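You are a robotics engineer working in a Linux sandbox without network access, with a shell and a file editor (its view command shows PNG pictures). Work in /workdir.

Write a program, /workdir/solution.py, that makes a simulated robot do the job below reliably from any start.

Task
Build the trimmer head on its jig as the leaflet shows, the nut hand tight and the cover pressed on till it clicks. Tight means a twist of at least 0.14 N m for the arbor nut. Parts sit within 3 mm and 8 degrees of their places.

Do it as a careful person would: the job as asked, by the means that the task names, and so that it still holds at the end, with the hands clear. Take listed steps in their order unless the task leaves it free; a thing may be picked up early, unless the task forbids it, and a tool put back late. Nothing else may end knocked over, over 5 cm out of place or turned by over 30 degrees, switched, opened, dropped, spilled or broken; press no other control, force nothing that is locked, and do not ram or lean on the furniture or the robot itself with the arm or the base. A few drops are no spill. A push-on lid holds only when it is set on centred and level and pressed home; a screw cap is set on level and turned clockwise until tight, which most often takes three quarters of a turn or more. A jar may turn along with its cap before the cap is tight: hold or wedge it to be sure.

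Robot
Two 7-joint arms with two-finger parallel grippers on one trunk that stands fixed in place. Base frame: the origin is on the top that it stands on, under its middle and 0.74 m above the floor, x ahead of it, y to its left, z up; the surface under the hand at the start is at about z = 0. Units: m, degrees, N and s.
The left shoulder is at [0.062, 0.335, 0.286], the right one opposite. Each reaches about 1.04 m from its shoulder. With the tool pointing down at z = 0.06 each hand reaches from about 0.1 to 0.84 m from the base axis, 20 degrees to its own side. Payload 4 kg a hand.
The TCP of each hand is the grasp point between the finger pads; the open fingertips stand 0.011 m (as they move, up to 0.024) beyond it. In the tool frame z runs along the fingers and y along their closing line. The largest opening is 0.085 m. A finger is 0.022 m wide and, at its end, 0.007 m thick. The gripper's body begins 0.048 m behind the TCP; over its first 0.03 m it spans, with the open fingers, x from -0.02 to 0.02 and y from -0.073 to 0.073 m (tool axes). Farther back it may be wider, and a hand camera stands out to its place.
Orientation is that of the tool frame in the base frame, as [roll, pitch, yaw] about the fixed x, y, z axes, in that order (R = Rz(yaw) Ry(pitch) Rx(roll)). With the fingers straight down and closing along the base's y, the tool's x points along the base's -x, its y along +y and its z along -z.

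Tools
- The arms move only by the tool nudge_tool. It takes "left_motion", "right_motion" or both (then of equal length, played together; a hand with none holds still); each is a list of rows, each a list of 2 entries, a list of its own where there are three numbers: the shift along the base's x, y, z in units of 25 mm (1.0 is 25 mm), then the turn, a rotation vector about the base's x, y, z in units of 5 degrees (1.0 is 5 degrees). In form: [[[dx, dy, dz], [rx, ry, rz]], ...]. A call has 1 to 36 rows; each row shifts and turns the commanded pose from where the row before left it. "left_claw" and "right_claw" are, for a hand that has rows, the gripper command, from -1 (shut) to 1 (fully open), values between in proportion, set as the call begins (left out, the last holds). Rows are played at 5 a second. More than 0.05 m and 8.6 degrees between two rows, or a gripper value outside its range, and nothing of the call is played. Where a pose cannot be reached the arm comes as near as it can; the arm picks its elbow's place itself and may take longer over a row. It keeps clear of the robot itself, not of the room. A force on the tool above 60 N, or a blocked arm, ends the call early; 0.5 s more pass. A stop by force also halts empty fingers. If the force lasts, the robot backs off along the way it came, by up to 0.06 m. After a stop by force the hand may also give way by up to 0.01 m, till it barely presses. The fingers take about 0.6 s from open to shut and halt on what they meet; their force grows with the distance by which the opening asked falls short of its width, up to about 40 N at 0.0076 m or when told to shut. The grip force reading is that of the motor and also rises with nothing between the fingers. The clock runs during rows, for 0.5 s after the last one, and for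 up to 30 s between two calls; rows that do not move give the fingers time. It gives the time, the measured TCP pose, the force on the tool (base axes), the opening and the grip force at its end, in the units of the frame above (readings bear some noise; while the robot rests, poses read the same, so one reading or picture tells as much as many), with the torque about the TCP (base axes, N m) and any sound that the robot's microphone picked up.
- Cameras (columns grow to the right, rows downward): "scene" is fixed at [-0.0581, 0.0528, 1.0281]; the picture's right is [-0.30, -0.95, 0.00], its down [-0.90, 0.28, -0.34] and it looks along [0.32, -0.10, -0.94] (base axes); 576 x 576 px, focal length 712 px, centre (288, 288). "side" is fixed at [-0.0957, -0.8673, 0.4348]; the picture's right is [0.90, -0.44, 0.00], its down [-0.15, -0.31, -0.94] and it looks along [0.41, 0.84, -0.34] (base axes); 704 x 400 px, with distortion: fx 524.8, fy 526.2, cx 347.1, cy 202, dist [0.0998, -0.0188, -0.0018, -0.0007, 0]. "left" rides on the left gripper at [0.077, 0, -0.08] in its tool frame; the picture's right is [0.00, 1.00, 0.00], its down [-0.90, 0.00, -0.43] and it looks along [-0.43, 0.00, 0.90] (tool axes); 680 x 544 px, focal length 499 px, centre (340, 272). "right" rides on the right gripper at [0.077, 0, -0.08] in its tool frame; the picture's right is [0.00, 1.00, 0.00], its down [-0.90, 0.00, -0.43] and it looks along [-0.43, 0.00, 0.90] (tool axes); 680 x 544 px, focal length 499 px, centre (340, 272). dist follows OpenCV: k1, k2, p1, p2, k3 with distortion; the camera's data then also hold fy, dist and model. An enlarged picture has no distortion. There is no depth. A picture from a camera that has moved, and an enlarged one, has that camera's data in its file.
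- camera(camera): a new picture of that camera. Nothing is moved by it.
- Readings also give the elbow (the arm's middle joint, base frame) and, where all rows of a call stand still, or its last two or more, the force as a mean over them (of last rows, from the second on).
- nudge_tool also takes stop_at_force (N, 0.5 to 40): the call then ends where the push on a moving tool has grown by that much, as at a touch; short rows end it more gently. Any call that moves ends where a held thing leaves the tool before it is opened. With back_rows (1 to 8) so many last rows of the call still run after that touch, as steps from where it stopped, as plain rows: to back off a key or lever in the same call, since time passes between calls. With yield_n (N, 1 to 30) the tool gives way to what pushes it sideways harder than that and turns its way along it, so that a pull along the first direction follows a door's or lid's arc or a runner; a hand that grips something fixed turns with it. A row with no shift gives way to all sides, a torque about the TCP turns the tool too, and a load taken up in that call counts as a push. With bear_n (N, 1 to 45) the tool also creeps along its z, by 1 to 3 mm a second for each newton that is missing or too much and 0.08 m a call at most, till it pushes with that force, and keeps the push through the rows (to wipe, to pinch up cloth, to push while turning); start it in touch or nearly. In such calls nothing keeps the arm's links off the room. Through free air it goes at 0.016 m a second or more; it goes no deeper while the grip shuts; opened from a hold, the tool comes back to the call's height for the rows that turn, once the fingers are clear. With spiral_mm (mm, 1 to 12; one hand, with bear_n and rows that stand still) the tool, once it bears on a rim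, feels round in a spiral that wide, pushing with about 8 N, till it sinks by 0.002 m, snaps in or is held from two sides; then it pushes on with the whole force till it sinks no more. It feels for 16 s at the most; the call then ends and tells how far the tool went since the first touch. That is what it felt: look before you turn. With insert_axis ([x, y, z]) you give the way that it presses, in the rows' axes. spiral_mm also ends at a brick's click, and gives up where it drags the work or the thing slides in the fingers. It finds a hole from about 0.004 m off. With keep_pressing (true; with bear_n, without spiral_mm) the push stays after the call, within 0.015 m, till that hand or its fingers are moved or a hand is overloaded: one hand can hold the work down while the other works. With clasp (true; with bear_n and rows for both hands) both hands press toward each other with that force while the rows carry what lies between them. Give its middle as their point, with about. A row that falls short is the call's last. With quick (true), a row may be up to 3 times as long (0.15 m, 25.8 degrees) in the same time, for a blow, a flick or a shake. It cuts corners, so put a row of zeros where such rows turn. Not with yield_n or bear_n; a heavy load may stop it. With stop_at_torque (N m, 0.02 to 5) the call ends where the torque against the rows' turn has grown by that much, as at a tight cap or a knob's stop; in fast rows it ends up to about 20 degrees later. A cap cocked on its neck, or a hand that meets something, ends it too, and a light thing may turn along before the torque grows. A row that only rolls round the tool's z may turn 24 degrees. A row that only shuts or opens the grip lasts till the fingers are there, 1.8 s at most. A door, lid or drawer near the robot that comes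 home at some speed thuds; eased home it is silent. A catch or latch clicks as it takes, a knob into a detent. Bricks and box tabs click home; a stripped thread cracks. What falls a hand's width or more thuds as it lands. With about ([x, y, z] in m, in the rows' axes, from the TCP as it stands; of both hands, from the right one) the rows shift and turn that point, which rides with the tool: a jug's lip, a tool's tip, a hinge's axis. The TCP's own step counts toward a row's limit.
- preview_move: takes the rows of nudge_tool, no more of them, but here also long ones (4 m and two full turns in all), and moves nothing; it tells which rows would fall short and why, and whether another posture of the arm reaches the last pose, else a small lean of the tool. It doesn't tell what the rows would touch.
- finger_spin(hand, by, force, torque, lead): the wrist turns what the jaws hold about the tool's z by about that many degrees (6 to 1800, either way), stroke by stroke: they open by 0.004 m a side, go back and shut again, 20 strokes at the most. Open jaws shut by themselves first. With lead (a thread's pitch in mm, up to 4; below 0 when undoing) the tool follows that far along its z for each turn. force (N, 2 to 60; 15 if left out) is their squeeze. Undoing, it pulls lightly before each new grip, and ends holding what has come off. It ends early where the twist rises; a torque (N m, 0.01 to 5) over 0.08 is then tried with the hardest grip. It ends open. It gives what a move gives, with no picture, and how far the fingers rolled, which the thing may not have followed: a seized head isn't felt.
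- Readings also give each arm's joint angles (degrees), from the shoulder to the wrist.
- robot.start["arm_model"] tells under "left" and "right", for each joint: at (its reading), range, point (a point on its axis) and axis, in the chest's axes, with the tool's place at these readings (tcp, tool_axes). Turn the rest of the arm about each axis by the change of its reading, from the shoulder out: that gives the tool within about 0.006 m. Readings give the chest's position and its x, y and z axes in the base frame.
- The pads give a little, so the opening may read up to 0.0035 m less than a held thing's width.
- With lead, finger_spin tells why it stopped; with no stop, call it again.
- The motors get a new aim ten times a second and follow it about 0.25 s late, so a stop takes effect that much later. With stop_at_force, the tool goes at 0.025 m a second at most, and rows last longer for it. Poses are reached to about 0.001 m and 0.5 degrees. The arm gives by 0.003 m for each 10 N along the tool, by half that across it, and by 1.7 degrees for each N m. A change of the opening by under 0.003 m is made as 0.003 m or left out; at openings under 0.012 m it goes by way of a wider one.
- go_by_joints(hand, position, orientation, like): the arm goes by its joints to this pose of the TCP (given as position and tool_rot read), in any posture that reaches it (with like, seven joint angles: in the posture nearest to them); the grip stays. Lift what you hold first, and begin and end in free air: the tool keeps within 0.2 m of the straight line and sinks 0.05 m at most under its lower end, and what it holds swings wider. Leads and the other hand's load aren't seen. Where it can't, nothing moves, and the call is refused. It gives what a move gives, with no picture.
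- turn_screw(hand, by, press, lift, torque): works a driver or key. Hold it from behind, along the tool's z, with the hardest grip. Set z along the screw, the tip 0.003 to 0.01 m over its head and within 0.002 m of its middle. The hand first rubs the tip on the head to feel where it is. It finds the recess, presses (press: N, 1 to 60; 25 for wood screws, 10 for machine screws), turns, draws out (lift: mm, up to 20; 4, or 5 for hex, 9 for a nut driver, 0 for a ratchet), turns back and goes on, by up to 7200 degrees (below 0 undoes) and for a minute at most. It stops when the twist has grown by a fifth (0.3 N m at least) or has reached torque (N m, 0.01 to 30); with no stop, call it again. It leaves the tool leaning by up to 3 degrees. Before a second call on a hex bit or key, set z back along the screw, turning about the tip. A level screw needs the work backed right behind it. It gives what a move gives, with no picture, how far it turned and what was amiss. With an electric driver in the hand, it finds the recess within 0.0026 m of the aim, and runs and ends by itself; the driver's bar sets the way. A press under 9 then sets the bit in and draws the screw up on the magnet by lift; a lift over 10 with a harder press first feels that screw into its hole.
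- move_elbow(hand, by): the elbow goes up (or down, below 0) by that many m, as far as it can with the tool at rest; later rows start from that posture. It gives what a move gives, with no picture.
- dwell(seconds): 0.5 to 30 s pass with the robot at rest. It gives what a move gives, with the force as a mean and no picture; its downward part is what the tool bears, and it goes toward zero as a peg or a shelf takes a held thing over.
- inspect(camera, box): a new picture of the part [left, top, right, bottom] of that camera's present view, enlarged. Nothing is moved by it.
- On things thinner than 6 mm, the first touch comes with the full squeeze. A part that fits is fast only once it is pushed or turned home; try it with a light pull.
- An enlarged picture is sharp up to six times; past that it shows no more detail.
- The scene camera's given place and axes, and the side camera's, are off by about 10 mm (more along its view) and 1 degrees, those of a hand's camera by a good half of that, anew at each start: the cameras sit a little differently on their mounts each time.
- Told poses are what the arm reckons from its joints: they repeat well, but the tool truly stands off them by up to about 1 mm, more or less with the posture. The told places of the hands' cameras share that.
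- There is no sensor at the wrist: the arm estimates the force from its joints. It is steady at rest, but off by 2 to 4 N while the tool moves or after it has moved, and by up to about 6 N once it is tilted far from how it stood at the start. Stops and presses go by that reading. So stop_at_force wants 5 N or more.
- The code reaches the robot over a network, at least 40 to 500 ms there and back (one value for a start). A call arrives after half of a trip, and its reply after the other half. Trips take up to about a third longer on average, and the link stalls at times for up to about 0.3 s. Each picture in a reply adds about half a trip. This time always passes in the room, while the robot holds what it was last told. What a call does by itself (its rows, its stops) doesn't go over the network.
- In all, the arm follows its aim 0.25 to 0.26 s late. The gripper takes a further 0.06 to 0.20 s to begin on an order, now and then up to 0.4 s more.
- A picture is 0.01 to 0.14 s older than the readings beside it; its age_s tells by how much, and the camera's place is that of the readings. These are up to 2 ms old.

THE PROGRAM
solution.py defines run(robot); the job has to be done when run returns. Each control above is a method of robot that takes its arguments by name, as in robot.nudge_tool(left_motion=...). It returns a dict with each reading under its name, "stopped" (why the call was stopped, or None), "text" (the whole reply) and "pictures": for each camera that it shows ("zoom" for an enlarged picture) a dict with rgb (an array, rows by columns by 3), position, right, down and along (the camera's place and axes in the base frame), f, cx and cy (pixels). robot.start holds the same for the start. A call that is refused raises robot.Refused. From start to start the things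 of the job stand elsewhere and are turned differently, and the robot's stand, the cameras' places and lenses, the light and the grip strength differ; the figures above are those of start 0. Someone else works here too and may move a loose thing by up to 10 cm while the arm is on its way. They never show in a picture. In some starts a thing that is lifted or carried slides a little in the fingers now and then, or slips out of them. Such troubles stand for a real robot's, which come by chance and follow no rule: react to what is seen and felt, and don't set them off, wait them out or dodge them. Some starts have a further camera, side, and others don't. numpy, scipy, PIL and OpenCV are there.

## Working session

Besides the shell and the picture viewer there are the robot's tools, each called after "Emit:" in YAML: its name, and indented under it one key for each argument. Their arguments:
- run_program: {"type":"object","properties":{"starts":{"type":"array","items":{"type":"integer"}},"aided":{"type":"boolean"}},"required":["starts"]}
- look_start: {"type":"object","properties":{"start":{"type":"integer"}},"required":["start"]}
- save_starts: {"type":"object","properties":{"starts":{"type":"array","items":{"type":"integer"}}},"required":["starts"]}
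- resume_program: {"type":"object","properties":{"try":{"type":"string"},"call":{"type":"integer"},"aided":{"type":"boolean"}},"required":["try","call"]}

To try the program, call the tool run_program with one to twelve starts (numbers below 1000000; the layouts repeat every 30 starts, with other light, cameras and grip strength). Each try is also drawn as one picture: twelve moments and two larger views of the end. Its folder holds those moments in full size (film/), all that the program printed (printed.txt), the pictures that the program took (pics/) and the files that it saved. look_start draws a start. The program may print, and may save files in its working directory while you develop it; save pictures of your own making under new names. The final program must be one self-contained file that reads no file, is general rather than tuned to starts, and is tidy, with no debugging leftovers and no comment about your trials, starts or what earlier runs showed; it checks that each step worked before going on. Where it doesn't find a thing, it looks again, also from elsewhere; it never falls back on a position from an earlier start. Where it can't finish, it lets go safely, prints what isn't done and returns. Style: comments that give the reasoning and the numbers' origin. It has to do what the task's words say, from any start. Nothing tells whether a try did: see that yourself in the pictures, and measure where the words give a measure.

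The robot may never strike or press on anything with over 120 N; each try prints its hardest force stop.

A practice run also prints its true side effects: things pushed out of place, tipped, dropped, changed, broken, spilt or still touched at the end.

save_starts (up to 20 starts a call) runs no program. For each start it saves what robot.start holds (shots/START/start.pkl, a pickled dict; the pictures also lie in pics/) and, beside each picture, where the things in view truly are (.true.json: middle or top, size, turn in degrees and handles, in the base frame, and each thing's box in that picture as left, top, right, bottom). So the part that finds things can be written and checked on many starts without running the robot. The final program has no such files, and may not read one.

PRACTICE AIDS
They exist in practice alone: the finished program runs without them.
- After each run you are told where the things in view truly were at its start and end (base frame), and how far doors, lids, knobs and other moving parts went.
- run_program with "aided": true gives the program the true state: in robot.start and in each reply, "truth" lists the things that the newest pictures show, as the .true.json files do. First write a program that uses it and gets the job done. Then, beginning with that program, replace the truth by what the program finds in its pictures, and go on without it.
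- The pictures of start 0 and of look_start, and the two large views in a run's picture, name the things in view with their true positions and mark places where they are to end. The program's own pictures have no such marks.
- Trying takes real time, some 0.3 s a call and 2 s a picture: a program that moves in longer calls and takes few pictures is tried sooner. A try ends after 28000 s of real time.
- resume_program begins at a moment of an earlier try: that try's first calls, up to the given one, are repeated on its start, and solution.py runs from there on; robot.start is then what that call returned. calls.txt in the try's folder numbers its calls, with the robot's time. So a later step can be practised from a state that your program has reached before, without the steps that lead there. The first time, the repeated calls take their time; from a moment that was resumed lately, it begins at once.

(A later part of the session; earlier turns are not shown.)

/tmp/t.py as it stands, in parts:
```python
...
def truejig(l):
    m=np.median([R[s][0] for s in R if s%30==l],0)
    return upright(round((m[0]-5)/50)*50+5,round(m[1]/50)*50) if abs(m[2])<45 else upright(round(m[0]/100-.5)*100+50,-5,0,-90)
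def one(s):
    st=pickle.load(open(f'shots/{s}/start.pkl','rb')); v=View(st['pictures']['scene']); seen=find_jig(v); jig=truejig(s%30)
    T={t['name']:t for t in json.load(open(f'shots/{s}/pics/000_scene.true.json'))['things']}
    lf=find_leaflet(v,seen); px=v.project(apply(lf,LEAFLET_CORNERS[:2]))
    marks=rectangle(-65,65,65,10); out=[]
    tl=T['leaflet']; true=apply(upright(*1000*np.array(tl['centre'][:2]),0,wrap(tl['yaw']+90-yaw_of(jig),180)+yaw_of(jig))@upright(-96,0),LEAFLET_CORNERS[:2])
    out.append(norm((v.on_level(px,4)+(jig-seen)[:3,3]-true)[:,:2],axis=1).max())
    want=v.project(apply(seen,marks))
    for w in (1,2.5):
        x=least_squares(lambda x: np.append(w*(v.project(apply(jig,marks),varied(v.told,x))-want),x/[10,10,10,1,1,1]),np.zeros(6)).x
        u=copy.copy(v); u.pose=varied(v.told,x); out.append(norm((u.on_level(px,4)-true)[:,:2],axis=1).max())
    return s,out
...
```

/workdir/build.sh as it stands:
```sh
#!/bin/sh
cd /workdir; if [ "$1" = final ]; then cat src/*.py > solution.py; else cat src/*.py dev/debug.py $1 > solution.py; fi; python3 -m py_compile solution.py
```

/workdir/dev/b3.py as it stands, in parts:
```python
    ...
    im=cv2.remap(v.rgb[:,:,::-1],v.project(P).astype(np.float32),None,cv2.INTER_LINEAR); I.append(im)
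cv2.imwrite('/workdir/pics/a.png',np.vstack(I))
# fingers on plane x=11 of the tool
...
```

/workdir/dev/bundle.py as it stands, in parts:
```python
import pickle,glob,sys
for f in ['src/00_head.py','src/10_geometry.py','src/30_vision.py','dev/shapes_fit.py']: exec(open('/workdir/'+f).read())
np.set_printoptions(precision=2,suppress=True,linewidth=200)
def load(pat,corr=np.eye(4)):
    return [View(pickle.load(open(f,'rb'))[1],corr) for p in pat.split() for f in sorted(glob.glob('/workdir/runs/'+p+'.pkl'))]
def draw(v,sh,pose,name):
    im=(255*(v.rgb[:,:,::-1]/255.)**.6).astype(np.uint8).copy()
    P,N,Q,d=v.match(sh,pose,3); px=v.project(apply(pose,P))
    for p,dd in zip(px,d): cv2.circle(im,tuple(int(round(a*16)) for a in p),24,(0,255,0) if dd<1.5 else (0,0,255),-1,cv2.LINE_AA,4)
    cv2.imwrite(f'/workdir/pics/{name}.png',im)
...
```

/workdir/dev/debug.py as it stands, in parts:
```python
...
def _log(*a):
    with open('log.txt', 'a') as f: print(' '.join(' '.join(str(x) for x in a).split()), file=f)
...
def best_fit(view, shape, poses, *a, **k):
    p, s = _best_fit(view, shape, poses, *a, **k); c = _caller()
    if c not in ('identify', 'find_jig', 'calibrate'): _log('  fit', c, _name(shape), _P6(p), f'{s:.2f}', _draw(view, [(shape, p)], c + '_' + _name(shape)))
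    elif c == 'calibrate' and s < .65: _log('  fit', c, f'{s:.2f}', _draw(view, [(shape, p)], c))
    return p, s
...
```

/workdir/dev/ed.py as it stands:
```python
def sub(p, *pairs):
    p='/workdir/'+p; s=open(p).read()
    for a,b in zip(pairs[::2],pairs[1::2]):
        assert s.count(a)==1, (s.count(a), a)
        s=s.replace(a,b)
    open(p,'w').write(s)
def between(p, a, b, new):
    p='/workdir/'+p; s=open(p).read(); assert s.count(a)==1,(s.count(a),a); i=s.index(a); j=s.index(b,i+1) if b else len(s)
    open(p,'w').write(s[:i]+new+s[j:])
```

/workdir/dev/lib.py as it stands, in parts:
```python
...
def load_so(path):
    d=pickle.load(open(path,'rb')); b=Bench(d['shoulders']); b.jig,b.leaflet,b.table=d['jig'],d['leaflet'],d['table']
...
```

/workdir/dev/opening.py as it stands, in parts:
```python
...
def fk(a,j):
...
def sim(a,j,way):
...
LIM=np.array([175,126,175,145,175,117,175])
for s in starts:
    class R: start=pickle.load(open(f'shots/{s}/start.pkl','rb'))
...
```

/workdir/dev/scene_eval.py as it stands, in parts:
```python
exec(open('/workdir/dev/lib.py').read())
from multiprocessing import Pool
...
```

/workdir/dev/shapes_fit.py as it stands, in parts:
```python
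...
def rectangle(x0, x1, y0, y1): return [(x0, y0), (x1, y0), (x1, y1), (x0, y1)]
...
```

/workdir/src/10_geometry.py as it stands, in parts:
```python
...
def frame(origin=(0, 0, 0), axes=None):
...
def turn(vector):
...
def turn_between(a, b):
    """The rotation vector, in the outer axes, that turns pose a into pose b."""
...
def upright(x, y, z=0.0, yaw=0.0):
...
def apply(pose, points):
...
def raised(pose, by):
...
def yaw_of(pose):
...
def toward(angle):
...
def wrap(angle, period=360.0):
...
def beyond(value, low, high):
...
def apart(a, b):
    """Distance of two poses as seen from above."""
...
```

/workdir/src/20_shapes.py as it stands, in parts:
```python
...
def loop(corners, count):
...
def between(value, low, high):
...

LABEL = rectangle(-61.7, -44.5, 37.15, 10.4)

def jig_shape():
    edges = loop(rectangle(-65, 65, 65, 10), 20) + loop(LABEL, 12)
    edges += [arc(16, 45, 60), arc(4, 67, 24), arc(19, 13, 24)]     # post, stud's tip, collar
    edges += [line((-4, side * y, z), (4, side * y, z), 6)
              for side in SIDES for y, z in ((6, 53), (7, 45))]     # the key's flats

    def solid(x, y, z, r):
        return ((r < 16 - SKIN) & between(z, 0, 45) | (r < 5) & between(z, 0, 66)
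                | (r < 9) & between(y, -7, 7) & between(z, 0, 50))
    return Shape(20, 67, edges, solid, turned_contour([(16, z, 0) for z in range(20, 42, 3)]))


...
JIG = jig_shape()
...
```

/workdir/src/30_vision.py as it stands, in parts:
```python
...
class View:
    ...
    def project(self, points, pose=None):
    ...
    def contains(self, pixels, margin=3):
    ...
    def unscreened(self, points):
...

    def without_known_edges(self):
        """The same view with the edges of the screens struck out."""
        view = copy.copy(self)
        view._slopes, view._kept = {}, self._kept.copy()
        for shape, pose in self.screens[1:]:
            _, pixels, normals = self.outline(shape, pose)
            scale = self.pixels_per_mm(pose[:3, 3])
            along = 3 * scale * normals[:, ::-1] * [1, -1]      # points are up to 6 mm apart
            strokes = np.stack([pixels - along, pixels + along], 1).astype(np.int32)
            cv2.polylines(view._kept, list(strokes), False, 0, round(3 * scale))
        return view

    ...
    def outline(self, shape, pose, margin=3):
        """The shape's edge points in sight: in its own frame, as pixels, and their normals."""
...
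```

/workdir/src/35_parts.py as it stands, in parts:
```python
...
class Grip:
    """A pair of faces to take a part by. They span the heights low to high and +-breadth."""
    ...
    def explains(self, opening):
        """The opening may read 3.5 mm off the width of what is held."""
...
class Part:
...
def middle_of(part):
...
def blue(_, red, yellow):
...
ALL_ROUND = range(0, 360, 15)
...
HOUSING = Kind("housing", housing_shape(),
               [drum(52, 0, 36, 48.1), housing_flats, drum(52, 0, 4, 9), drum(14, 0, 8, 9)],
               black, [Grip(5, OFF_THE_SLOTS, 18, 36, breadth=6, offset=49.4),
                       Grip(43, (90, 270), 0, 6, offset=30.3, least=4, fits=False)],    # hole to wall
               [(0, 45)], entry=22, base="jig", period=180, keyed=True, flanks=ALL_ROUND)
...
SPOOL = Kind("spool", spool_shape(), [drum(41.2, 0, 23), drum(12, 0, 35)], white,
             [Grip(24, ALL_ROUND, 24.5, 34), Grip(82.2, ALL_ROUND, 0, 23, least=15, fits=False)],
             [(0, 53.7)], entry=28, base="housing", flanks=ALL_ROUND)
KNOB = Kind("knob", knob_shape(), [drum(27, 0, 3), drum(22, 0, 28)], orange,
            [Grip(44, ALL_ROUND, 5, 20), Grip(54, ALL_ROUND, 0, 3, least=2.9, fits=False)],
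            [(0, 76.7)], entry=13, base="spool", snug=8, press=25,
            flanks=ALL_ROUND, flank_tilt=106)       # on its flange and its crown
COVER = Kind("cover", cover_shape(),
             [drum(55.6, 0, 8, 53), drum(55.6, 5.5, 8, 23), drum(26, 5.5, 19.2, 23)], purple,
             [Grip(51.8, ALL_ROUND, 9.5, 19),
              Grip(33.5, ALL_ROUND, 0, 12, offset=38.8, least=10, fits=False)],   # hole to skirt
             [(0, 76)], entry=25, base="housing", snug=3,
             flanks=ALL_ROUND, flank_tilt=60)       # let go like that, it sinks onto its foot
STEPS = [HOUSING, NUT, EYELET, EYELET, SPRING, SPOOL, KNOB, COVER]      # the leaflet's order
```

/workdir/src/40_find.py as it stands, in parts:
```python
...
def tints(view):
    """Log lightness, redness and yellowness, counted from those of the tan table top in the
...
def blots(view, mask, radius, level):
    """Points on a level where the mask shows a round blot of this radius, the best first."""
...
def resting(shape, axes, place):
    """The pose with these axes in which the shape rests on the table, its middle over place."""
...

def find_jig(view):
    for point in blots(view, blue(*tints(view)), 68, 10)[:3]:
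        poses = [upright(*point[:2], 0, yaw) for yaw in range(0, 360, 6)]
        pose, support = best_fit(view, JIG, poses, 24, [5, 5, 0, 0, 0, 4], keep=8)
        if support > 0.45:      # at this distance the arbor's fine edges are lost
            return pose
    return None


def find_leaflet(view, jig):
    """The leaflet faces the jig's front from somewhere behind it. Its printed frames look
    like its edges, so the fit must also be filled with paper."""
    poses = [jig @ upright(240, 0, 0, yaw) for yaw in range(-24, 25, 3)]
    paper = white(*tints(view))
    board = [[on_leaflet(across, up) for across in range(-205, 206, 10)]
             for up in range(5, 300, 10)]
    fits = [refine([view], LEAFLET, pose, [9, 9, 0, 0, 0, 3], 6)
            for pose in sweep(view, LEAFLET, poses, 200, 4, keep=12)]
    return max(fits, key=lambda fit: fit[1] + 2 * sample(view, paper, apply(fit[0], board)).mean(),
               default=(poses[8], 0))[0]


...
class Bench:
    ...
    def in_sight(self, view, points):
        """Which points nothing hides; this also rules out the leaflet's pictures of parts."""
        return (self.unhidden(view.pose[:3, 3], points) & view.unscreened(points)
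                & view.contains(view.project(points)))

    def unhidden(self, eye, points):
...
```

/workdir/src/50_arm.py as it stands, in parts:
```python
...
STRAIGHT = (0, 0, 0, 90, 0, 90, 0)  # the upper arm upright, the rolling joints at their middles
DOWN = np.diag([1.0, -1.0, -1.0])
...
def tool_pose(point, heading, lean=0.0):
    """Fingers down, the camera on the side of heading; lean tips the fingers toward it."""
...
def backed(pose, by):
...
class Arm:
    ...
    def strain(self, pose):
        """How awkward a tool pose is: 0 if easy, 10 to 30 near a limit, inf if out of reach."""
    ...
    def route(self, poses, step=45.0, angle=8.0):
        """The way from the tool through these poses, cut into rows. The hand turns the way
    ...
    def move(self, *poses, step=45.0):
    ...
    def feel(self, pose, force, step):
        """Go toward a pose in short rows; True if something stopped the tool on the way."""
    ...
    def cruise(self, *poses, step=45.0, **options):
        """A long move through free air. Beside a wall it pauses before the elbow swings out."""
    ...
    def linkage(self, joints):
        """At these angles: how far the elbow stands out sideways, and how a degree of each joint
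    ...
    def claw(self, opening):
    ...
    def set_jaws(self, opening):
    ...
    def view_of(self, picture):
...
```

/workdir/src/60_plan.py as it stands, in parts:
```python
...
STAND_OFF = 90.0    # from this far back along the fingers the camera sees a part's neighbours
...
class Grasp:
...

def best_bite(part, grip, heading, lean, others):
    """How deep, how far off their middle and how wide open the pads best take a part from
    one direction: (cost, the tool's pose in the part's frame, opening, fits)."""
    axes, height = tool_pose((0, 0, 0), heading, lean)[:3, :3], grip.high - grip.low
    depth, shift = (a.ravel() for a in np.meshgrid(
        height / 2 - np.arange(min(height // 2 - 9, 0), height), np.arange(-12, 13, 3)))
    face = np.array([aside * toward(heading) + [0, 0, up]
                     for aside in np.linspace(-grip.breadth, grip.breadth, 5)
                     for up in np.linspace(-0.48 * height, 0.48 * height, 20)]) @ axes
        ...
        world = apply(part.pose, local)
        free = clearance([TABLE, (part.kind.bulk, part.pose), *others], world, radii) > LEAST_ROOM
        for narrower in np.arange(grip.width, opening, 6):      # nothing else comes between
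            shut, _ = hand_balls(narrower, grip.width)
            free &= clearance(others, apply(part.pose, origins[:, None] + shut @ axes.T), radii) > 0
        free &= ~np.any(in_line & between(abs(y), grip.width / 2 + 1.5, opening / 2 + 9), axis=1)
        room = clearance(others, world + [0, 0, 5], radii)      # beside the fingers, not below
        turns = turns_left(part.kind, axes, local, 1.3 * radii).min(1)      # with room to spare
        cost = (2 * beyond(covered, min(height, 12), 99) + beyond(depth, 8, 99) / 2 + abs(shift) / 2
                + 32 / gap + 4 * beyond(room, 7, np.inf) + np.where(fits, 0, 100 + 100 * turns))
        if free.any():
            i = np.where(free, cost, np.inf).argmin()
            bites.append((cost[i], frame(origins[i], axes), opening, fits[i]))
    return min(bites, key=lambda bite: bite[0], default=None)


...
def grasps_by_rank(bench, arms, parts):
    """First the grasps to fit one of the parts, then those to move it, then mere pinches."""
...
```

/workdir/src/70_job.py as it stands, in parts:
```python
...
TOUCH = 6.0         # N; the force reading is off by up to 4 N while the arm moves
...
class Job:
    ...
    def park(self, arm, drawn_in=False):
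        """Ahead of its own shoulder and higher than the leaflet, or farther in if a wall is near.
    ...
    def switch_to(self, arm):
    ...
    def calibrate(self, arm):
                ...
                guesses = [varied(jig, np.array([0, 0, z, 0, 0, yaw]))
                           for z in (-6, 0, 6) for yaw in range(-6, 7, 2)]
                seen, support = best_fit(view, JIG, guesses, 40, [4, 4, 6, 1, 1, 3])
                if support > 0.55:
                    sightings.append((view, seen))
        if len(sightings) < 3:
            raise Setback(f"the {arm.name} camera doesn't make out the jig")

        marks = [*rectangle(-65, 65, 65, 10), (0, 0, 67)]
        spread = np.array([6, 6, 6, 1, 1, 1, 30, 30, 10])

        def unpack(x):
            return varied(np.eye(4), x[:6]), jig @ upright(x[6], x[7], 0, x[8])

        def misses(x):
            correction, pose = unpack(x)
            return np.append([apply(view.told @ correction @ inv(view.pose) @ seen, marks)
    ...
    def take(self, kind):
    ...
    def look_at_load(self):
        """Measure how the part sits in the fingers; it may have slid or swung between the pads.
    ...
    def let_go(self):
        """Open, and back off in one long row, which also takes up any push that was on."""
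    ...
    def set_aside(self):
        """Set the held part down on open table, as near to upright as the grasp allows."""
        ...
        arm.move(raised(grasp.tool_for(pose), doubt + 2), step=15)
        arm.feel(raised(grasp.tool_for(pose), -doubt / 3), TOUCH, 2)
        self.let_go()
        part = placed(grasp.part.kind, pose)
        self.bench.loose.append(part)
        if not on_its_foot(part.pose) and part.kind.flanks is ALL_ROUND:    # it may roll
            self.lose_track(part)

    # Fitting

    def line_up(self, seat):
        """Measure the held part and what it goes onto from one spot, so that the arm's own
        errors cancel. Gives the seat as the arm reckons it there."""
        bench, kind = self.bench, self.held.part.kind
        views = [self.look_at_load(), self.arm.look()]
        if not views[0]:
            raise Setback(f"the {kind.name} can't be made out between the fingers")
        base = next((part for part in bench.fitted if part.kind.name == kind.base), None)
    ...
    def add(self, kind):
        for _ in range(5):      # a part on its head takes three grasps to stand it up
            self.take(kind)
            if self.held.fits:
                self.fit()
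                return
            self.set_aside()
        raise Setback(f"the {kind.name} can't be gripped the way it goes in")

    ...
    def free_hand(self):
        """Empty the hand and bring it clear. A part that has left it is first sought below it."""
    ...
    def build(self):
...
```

```bash
cd /workdir && cat > /tmp/t3.py <<'EOF'
src=open('/tmp/t.py').read(); exec(src[:src.index('def one')])
def one(s):
    class Rb: start=pickle.load(open(f'shots/{s}/start.pkl','rb')); inspect=print
    out=[]
    for n in ('left','right'):
        a=Arm(Rb,n); v=a.view_of(Rb.start['pictures'][n]); jig=truejig(s%30); c=apply(jig,rectangle(-65,65,65,10)); vis=(v.contains(v.project(c))&v.unscreened(c)).sum()
        for i,point in enumerate(blots(v, blue(*tints(v)), 68, 10)[:3]):
            poses = [upright(*point[:2], 0, yaw) for yaw in range(0, 360, 6)]
            f,sup=best_fit(v, JIG, poses, 24, [5, 5, 0, 0, 0, 4], keep=8)
            good=apart(f,jig)<20 and abs(wrap(yaw_of(f)-yaw_of(jig)))<5
            out.append((s,vis,i,good,sup,len(v.outline(JIG,f)[0]),draw(v,[(JIG,f)]) if (not good and sup>.45) or (vis>2 and i==0 and sup<.46) else None))
    return out
with Pool(2) as p: O=sum(p.map(one,list(R)),[])
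A=np.array([o[:6] for o in O],float); print('good vis4',np.percentile(A[(A[:,3]>0)&(A[:,1]==4),4],[0,5,25,50,100]),np.percentile(A[(A[:,3]>0)&(A[:,1]==4),5],[0,50,100]))
B=[o for o in O if o[6] is not None]; print(np.array([o[:6] for o in B],float))
ims=[cv2.resize(o[6],(340,272),interpolation=cv2.INTER_AREA) for o in B[:12]]
while len(ims)%4: ims.append(ims[0]*0)
cv2.imwrite('pics/a.png',np.vstack([np.hstack(ims[i:i+4]) for i in range(0,len(ims),4)]))
EOF
OMP_NUM_THREADS=1 python3 /tmp/t3.py
```

```text
good vis4 [0.41 0.48 0.61 0.72 0.94] [250. 252. 260.]
[[  0.     2.     1.     0.     0.53  60.  ]
 [ 60.     1.     0.     0.     0.58 100.  ]
 [ 91.     4.     0.     1.     0.45 251.  ]
 [ 93.     1.     2.     0.     0.48 108.  ]
 [ 69.     0.     0.     0.     0.8   45.  ]
 [129.     1.     1.     0.     0.55 162.  ]
 [129.     2.     0.     0.     0.54 164.  ]
 [130.     4.     0.     1.     0.41 251.  ]
 [ 11.     0.     0.     0.     0.63  75.  ]
 [ 73.     2.     1.     0.     0.57  68.  ]
 [133.     2.     0.     0.     0.62 175.  ]
 [105.     1.     0.     0.     0.46  68.  ]
 [105.     1.     1.     0.     0.46  68.  ]
 [105.     1.     2.     0.     0.46  68.  ]
 [135.     0.     0.     0.     0.51 128.  ]
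 [ 76.     2.     1.     0.     0.55  82.  ]
 [106.     2.     1.     0.     0.45 122.  ]
 [136.     1.     0.     0.     0.74 168.  ]
 [137.     2.     0.     0.     0.48 162.  ]
 [109.     3.     0.     1.     0.41 237.  ]
 [116.     1.     0.     0.     0.58  89.  ]
 [ 29.     3.     0.     1.     0.42 240.  ]
 [ 89.     3.     0.     1.     0.43 243.  ]]
```

View /workdir/pics/a.png

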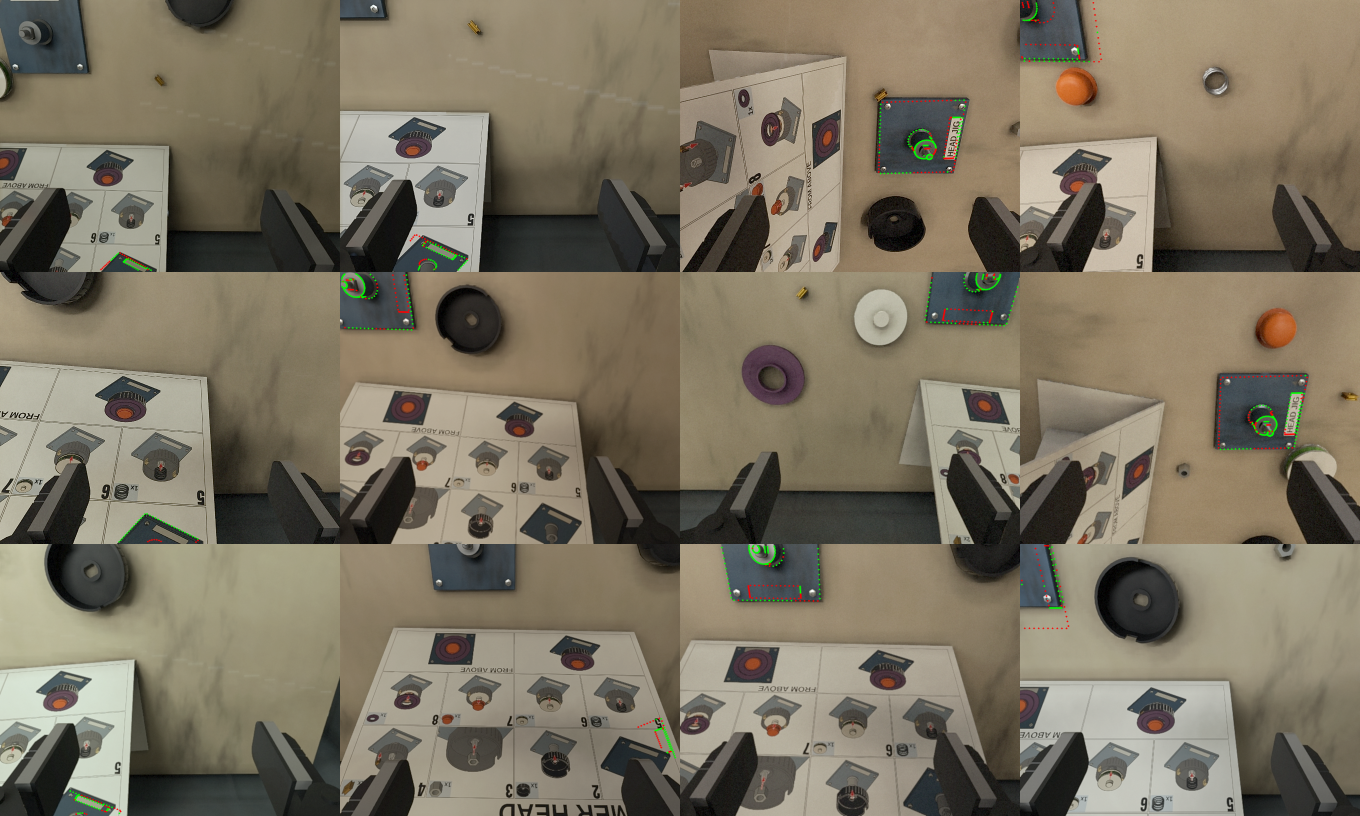

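```bash
cd /workdir && cat > /tmp/e.py <<'EOF'
exec(open('/workdir/dev/ed.py').read())
between('src/40_find.py','def find_jig','def find_leaflet','''def find_jig(view):
    """The whole plate has to show: a mere corner may belong to its picture on the leaflet."""
    for point in blots(view, blue(*tints(view)), 68, 10)[:3]:
        poses = [upright(*point[:2], 0, yaw) for yaw in range(0, 360, 6)]
        pose, support = best_fit(view, JIG, poses, 24, [5, 5, 3, 0, 0, 4], keep=8)
        # At this distance the arbor's fine edges are lost.
        if support > 0.45 and view.contains(view.project(apply(pose, PLATE))).all():
            return raised(pose, -pose[2, 3])
    return None


''')
sub('src/20_shapes.py','LABEL = rectangle(','PLATE = rectangle(-65, 65, 65, 10)\nLABEL = rectangle(','loop(rectangle(-65, 65, 65, 10), 20)','loop(PLATE, 20)')
sub('src/70_job.py','[*rectangle(-65, 65, 65, 10), (0, 0, 67)]','[*PLATE, (0, 0, 67)]')
EOF
python3 /tmp/e.py; OMP_NUM_THREADS=1 python3 /tmp/t2.py; OMP_NUM_THREADS=1 python3 /tmp/t.py
```

```text
0 45 missed 45 max err -1.0 0.0
1 54 missed 54 max err -1.0 0.0
2 72 missed 71 max err 547.0 60.4
3 7 missed [  5. 125.  99. 109.  29.  29.  89.] max err -1.0 0.0
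4 42 missed [] max err 13.0 2.2
[[  6.65   4.99   5.01]
 [  8.93   8.4    9.01]
 [ 12.25  12.86  12.87]
 [ 20.72  21.38  23.17]
 [107.19 108.02 107.92]]
{123: [22.0, 18.0, 17.0], 65: [18.0, 19.0, 20.0], 128: [14.0, 22.0, 24.0], 105: [43.0, 45.0, 45.0], 106: [107.0, 108.0, 108.0], 109: [25.0, 23.0, 24.0], 20: [18.0, 20.0, 21.0]}
```

```bash
cd /workdir && cat > /tmp/e.py <<'EOF'
exec(open('/workdir/dev/ed.py').read())
sub('src/40_find.py','''        # At this distance the arbor's fine edges are lost.
        if support > 0.45 and view.contains(view.project(apply(pose, PLATE))).all():
''','''        if support > 0.45 and view.shows(apply(pose, PLATE)).all():     # fine edges are lost
''','''        return (self.unhidden(view.pose[:3, 3], points) & view.unscreened(points)
                & view.contains(view.project(points)))
''','''        return self.unhidden(view.pose[:3, 3], points) & view.shows(points)
''')
sub('src/30_vision.py','''    def without_known_edges''','''    def shows(self, points):
        return self.contains(self.project(points)) & self.unscreened(points)

    def without_known_edges''')
EOF
python3 /tmp/e.py; cat > /tmp/t4.py <<'EOF'
src=open('/workdir/dev/opening.py').read(); exec(src[:src.index('for s in starts:')])
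class R: start=pickle.load(open(f'shots/0/start.pkl','rb'))
a=Arm(R,'left')
for begin in (tool_pose((502,318,441),0),tool_pose((300,100,70),60),tool_pose((450,-100,70),-110)):
  j0=least_squares(lambda j:np.r_[(fk(a,j)-begin)[:3,3],turn_between(fk(a,j),begin),.01*(j-STRAIGHT)],np.array(STRAIGHT,float)).x; a.pose=begin
  for z in (170,420):
    for roll in (-90,-45,0,45,90):
        goal=tool_pose((380,0,z),-90,90)@upright(0,0,0,roll)
        J=sim(a,j0,a.route([goal],25)); E=np.array([a.linkage(q)[0] for q in J])
        print(z,roll,'cam',goal[:3,0].round(1),'strain %.0f'%a.strain(goal),'margin %.0f'%(LIM-abs(J)).min(),'E %.0f'%E.max(),J[-1].round())
EOF
python3 /tmp/t4.py
```

```text
170 -90 cam [1. 0. 0.] strain 0 margin 15 E 85 [-13.  65. -20. 129. -92.  71. 101.]
170 -45 cam [0.7 0.  0.7] strain 0 margin 15 E 106 [-16.  67. -24. 129. -92.  68. 147.]
170 0 cam [ 0. -0.  1.] strain 1 margin -17 E 129 [-19.  69. -28. 128. -90.  64. 192.]
170 45 cam [-0.7 -0.   0.7] strain 6 margin -62 E 155 [-22.  72. -33. 127. -88.  58. 237.]
170 90 cam [-1. -0.  0.] strain inf margin -105 E 186 [-27.  75. -40. 127. -86.  51. 280.]
420 -90 cam [1. 0. 0.] strain 0 margin 15 E 20 [ -8.  20. -13. 126. -92.  82.  55.]
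420 -45 cam [0.7 0.  0.7] strain 0 margin 15 E 28 [-11.  20. -18. 126. -93.  81. 101.]
420 0 cam [ 0. -0.  1.] strain 1 margin 15 E 38 [-14.  22. -22. 126. -92.  80. 147.]
420 45 cam [-0.7 -0.   0.7] strain 6 margin -17 E 49 [-18.  23. -26. 126. -92.  78. 192.]
420 90 cam [-1. -0.  0.] strain inf margin -62 E 61 [-21.  24. -31. 126. -91.  76. 237.]
170 -90 cam [1. 0. 0.] strain 0 margin 9 E 296 [-45. 106. -75. 126. -22.   6.  44.]
170 -45 cam [0.7 0.  0.7] strain 0 margin 10 E 294 [-45. 108. -77. 125.   8.   8.  60.]
170 0 cam [ 0. -0.  1.] strain 1 margin 10 E 294 [-45. 111. -80. 124.  33.  10.  79.]
170 45 cam [-0.7 -0.   0.7] strain 6 margin 10 E 294 [-45. 115. -84. 124.  55.  15. 102.]
170 90 cam [-1. -0.  0.] strain inf margin 6 E 294 [-45. 120. -89. 124.  71.  21. 133.]
420 -90 cam [1. 0. 0.] strain 0 margin 16 E -3 [  1.  20.  -2. 127. -94.  88.  58.]
420 -45 cam [0.7 0.  0.7] strain 0 margin 16 E 11 [ -4.  21.  -9. 126. -93.  86. 103.]
420 0 cam [ 0. -0.  1.] strain 1 margin 16 E 29 [-10.  22. -17. 125. -92.  83. 148.]
420 45 cam [-0.7 -0.   0.7] strain 6 margin -17 E 50 [-17.  24. -26. 124. -90.  79. 192.]
420 90 cam [-1. -0.  0.] strain inf margin -61 E 81 [-26.  26. -39. 124. -88.  72. 236.]
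170 -90 cam [1. 0. 0.] strain 0 margin 19 E 288 [-44. 103. -75. 126. -15.   7.  35.]
170 -45 cam [0.7 0.  0.7] strain 0 margin 18 E 288 [-45. 105. -77. 126.   7.   5.  59.]
170 0 cam [ 0. -0.  1.] strain 1 margin 17 E 288 [-45. 107. -78. 127.  28.   4.  83.]
170 45 cam [-0.7 -0.   0.7] strain 6 margin 16 E 285 [-45. 110. -79. 127.  50.   6. 107.]
170 90 cam [-1. -0.  0.] strain inf margin 10 E 281 [-46. 116. -84. 127.  69.  12. 135.]
420 -90 cam [1. 0. 0.] strain 0 margin 21 E 271 [-47.  61. -92. 124. -65.  22.  41.]
420 -45 cam [0.7 0.  0.7] strain 0 margin 21 E 287 [ -46.   69. -100.  124.  -38.   12.   61.]
420 0 cam [ 0. -0.  1.] strain 1 margin 20 E 291 [ -46.   72. -104.  125.  -14.    8.   82.]
420 45 cam [-0.7 -0.   0.7] strain 6 margin 19 E 291 [ -45.   75. -105.  126.    9.    6.  106.]
420 90 cam [-1. -0.  0.] strain inf margin 19 E 289 [ -44.   78. -107.  126.   30.    6.  131.]
```

```bash
cd /workdir && cat > /tmp/e.py <<'EOF'
exec(open('/workdir/dev/ed.py').read())
sub('src/35_parts.py','''              Grip(33.5, ALL_ROUND, 0, 12, offset=38.8, least=10, fits=False)],   # hole to skirt
             [(0, 76)], entry=25, base="housing", snug=3,
             flanks=ALL_ROUND, flank_tilt=60)       # let go like that, it sinks onto its foot
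''','''              Grip(35.4, ALL_ROUND, 0, 12, offset=37.9, least=10, fits=False)],   # hole to skirt
             [(0, 76)], entry=25, base="housing", snug=3)
''')
sub('src/60_plan.py','''        cost = (2 * beyond(covered''','''        if from_below(axes):
            turns = 0.5
        cost = (2 * beyond(covered''',
'''def best_bite(''','''def from_below(hold):
    """The part's top points away from the hand, so that the other hand can take it over."""
    return hold[2, 2] > 0.9


def best_bite(''')
sub('src/70_job.py','''    # Fitting
''','''    def hand_over(self):
        """Right a part that is held from below: the hands meet head on above the leaflet, and the
        other one grips its top. Their closing lines are 60 degrees apart to clear each other."""
        giver, kind = self.arm, self.held.part.kind
        taker, grip = self.arms[giver is self.arms[0]], kind.grips[0]
        self.park(giver)
        giver.cruise(frame((380, 0, 400), turn([-90 * giver.side, 0, 0]) @ DOWN), step=25)
        self.look_at_load()
        part = Part(kind, giver.pose @ self.held.hold)
        _, tool, opening, _ = max((best_bite(part, grip, heading, 0, []) for heading in grip.headings),
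                                  key=lambda bite: (part.pose @ bite[1])[[0, 2], 0] @ toward(60)[:2])
        grasp = Grasp(0, taker, part, grip, opening, inv(tool), fits=True)
        taker.cruise(backed(grasp.tool, STAND_OFF), **taker.claw(opening))
        if not taker.feel(grasp.tool, 2 * TOUCH, 5):
            taker.set_jaws(0)
        if grip.explains(taker.opening):
            self.let_go()
            self.arm, self.held = taker, grasp
        else:
            taker.set_jaws(opening)
            taker.move(backed(taker.pose, 44))
        self.switch_to(self.arm)
        self.park(self.arm)

    # Fitting
''','''        for _ in range(5):      # a part on its head takes three grasps to stand it up
            self.take(kind)
''','''        for _ in range(5):      # it may take three grasps to stand a part up
            self.take(kind)
            if from_below(self.held.hold):
                self.hand_over()
''')
EOF
python3 /tmp/e.py; cat > dev/invert.py <<'EOF'

# practice only: turn some parts over before the job, and forget that
_gb = Job.get_bearings; _DONE = []
def get_bearings(self):
    global best_bite
    _gb(self)
    for kind in [k for k in (SPOOL, KNOB, COVER) if k.name in INVERT]:
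        for _ in range(5):
            try:
                self.free_hand(); self.take(kind)
                if not self.held.fits: self.set_aside(); continue
                bb, grips = best_bite, kind.grips
                best_bite = lambda p, g, h, l, o: bb(p, g, h, 180, o); kind.grips = grips[::-1]
                try: self.hand_over()
                finally: best_bite, kind.grips = bb, grips
                _log('NOTE reversed', kind.name, from_below(self.held.hold))
                ps = globals()['parking_spots']
                self.set_aside(); break
            except Setback as e: _log('NOTE hook', e)
        for p in self.bench.loose:
            if p.kind is kind: p.pose = upright(*middle_of(p)[:2])
        self.lost_at = []
Job.get_bearings = get_bearings
EOF
cat > invert.sh <<'EOF'
#!/bin/sh
cd /workdir; sed "s/INVERT/'$*'.split()/" dev/invert.py > /tmp/invert.py; ./build.sh /tmp/invert.py
EOF
chmod +x invert.sh; cat > /tmp/t5.py <<'EOF'
exec(open('/workdir/dev/lib.py').read())
b,arms,parts=load_so(sorted(glob.glob('runs/043_start99/so*.pkl'))[0])
for k in (HOUSING,SPOOL,KNOB,COVER):
    old=next(p for p in b.loose if p.kind is k); p=Part(k,resting(k.shape,turn([180 if k is not SPOOL else 160,0,0]),old.pose[:2,3])); b.loose[b.loose.index(old)]=p
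    for G in grasps_by_rank(b,arms,[p]):
        G=sorted(G,key=lambda g:g.cost)
        if G: g=G[0]; print(k.name,len(G),round(g.cost),g.grip.width,g.opening,g.hold[:3,2],g.hold[:3,3],from_below(g.hold)); break
    air=Part(k,frame((380,0,400),turn([90,0,0])))
    print('   take over',[(x[0].round(),x[1][:3,3],x[2]) if x else x for x in (best_bite(air,k.grips[0],90,0,[]),best_bite(air,k.grips[1],90,180,[]))])
EOF
python3 /tmp/t5.py
```

```text
housing 4 234 43 51 [-0.71  0.    0.71] [ -6.88 -30.3   17.94] False
   take over [(np.float64(nan), array([49.4 , -3.  , 42.27]), 21), None]
spool 251 156 82.2 85.0 [ 0.26 -0.    0.97] [ -2.98  -0.   -10.7 ] True
   take over [(np.float64(nan), array([-0.  , -9.  , 48.48]), 40), (np.float64(nan), array([ 0.  ,  9.  , 11.09]), 85.0)]
knob 217 154 54 70 [ 0. -0.  1.] [-0.   -0.    9.15] True
   take over [(np.float64(nan), array([-0.  , -9.  , 25.92]), 60), (np.float64(nan), array([ 0.  ,  9.  , -9.15]), 70)]
cover 197 154 35.4 51.4 [0. 0. 1.] [  0.   -37.9    8.03] True
   take over [(np.float64(nan), array([-0.  , -9.  , 25.09]), 67.8), (np.float64(nan), array([37.9 ,  3.  , -8.03]), 51.4)]/workdir/src/10_geometry.py:66: RuntimeWarning: invalid value encountered in subtract
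  return np.maximum(np.maximum(low - value, value - high), 0)
```

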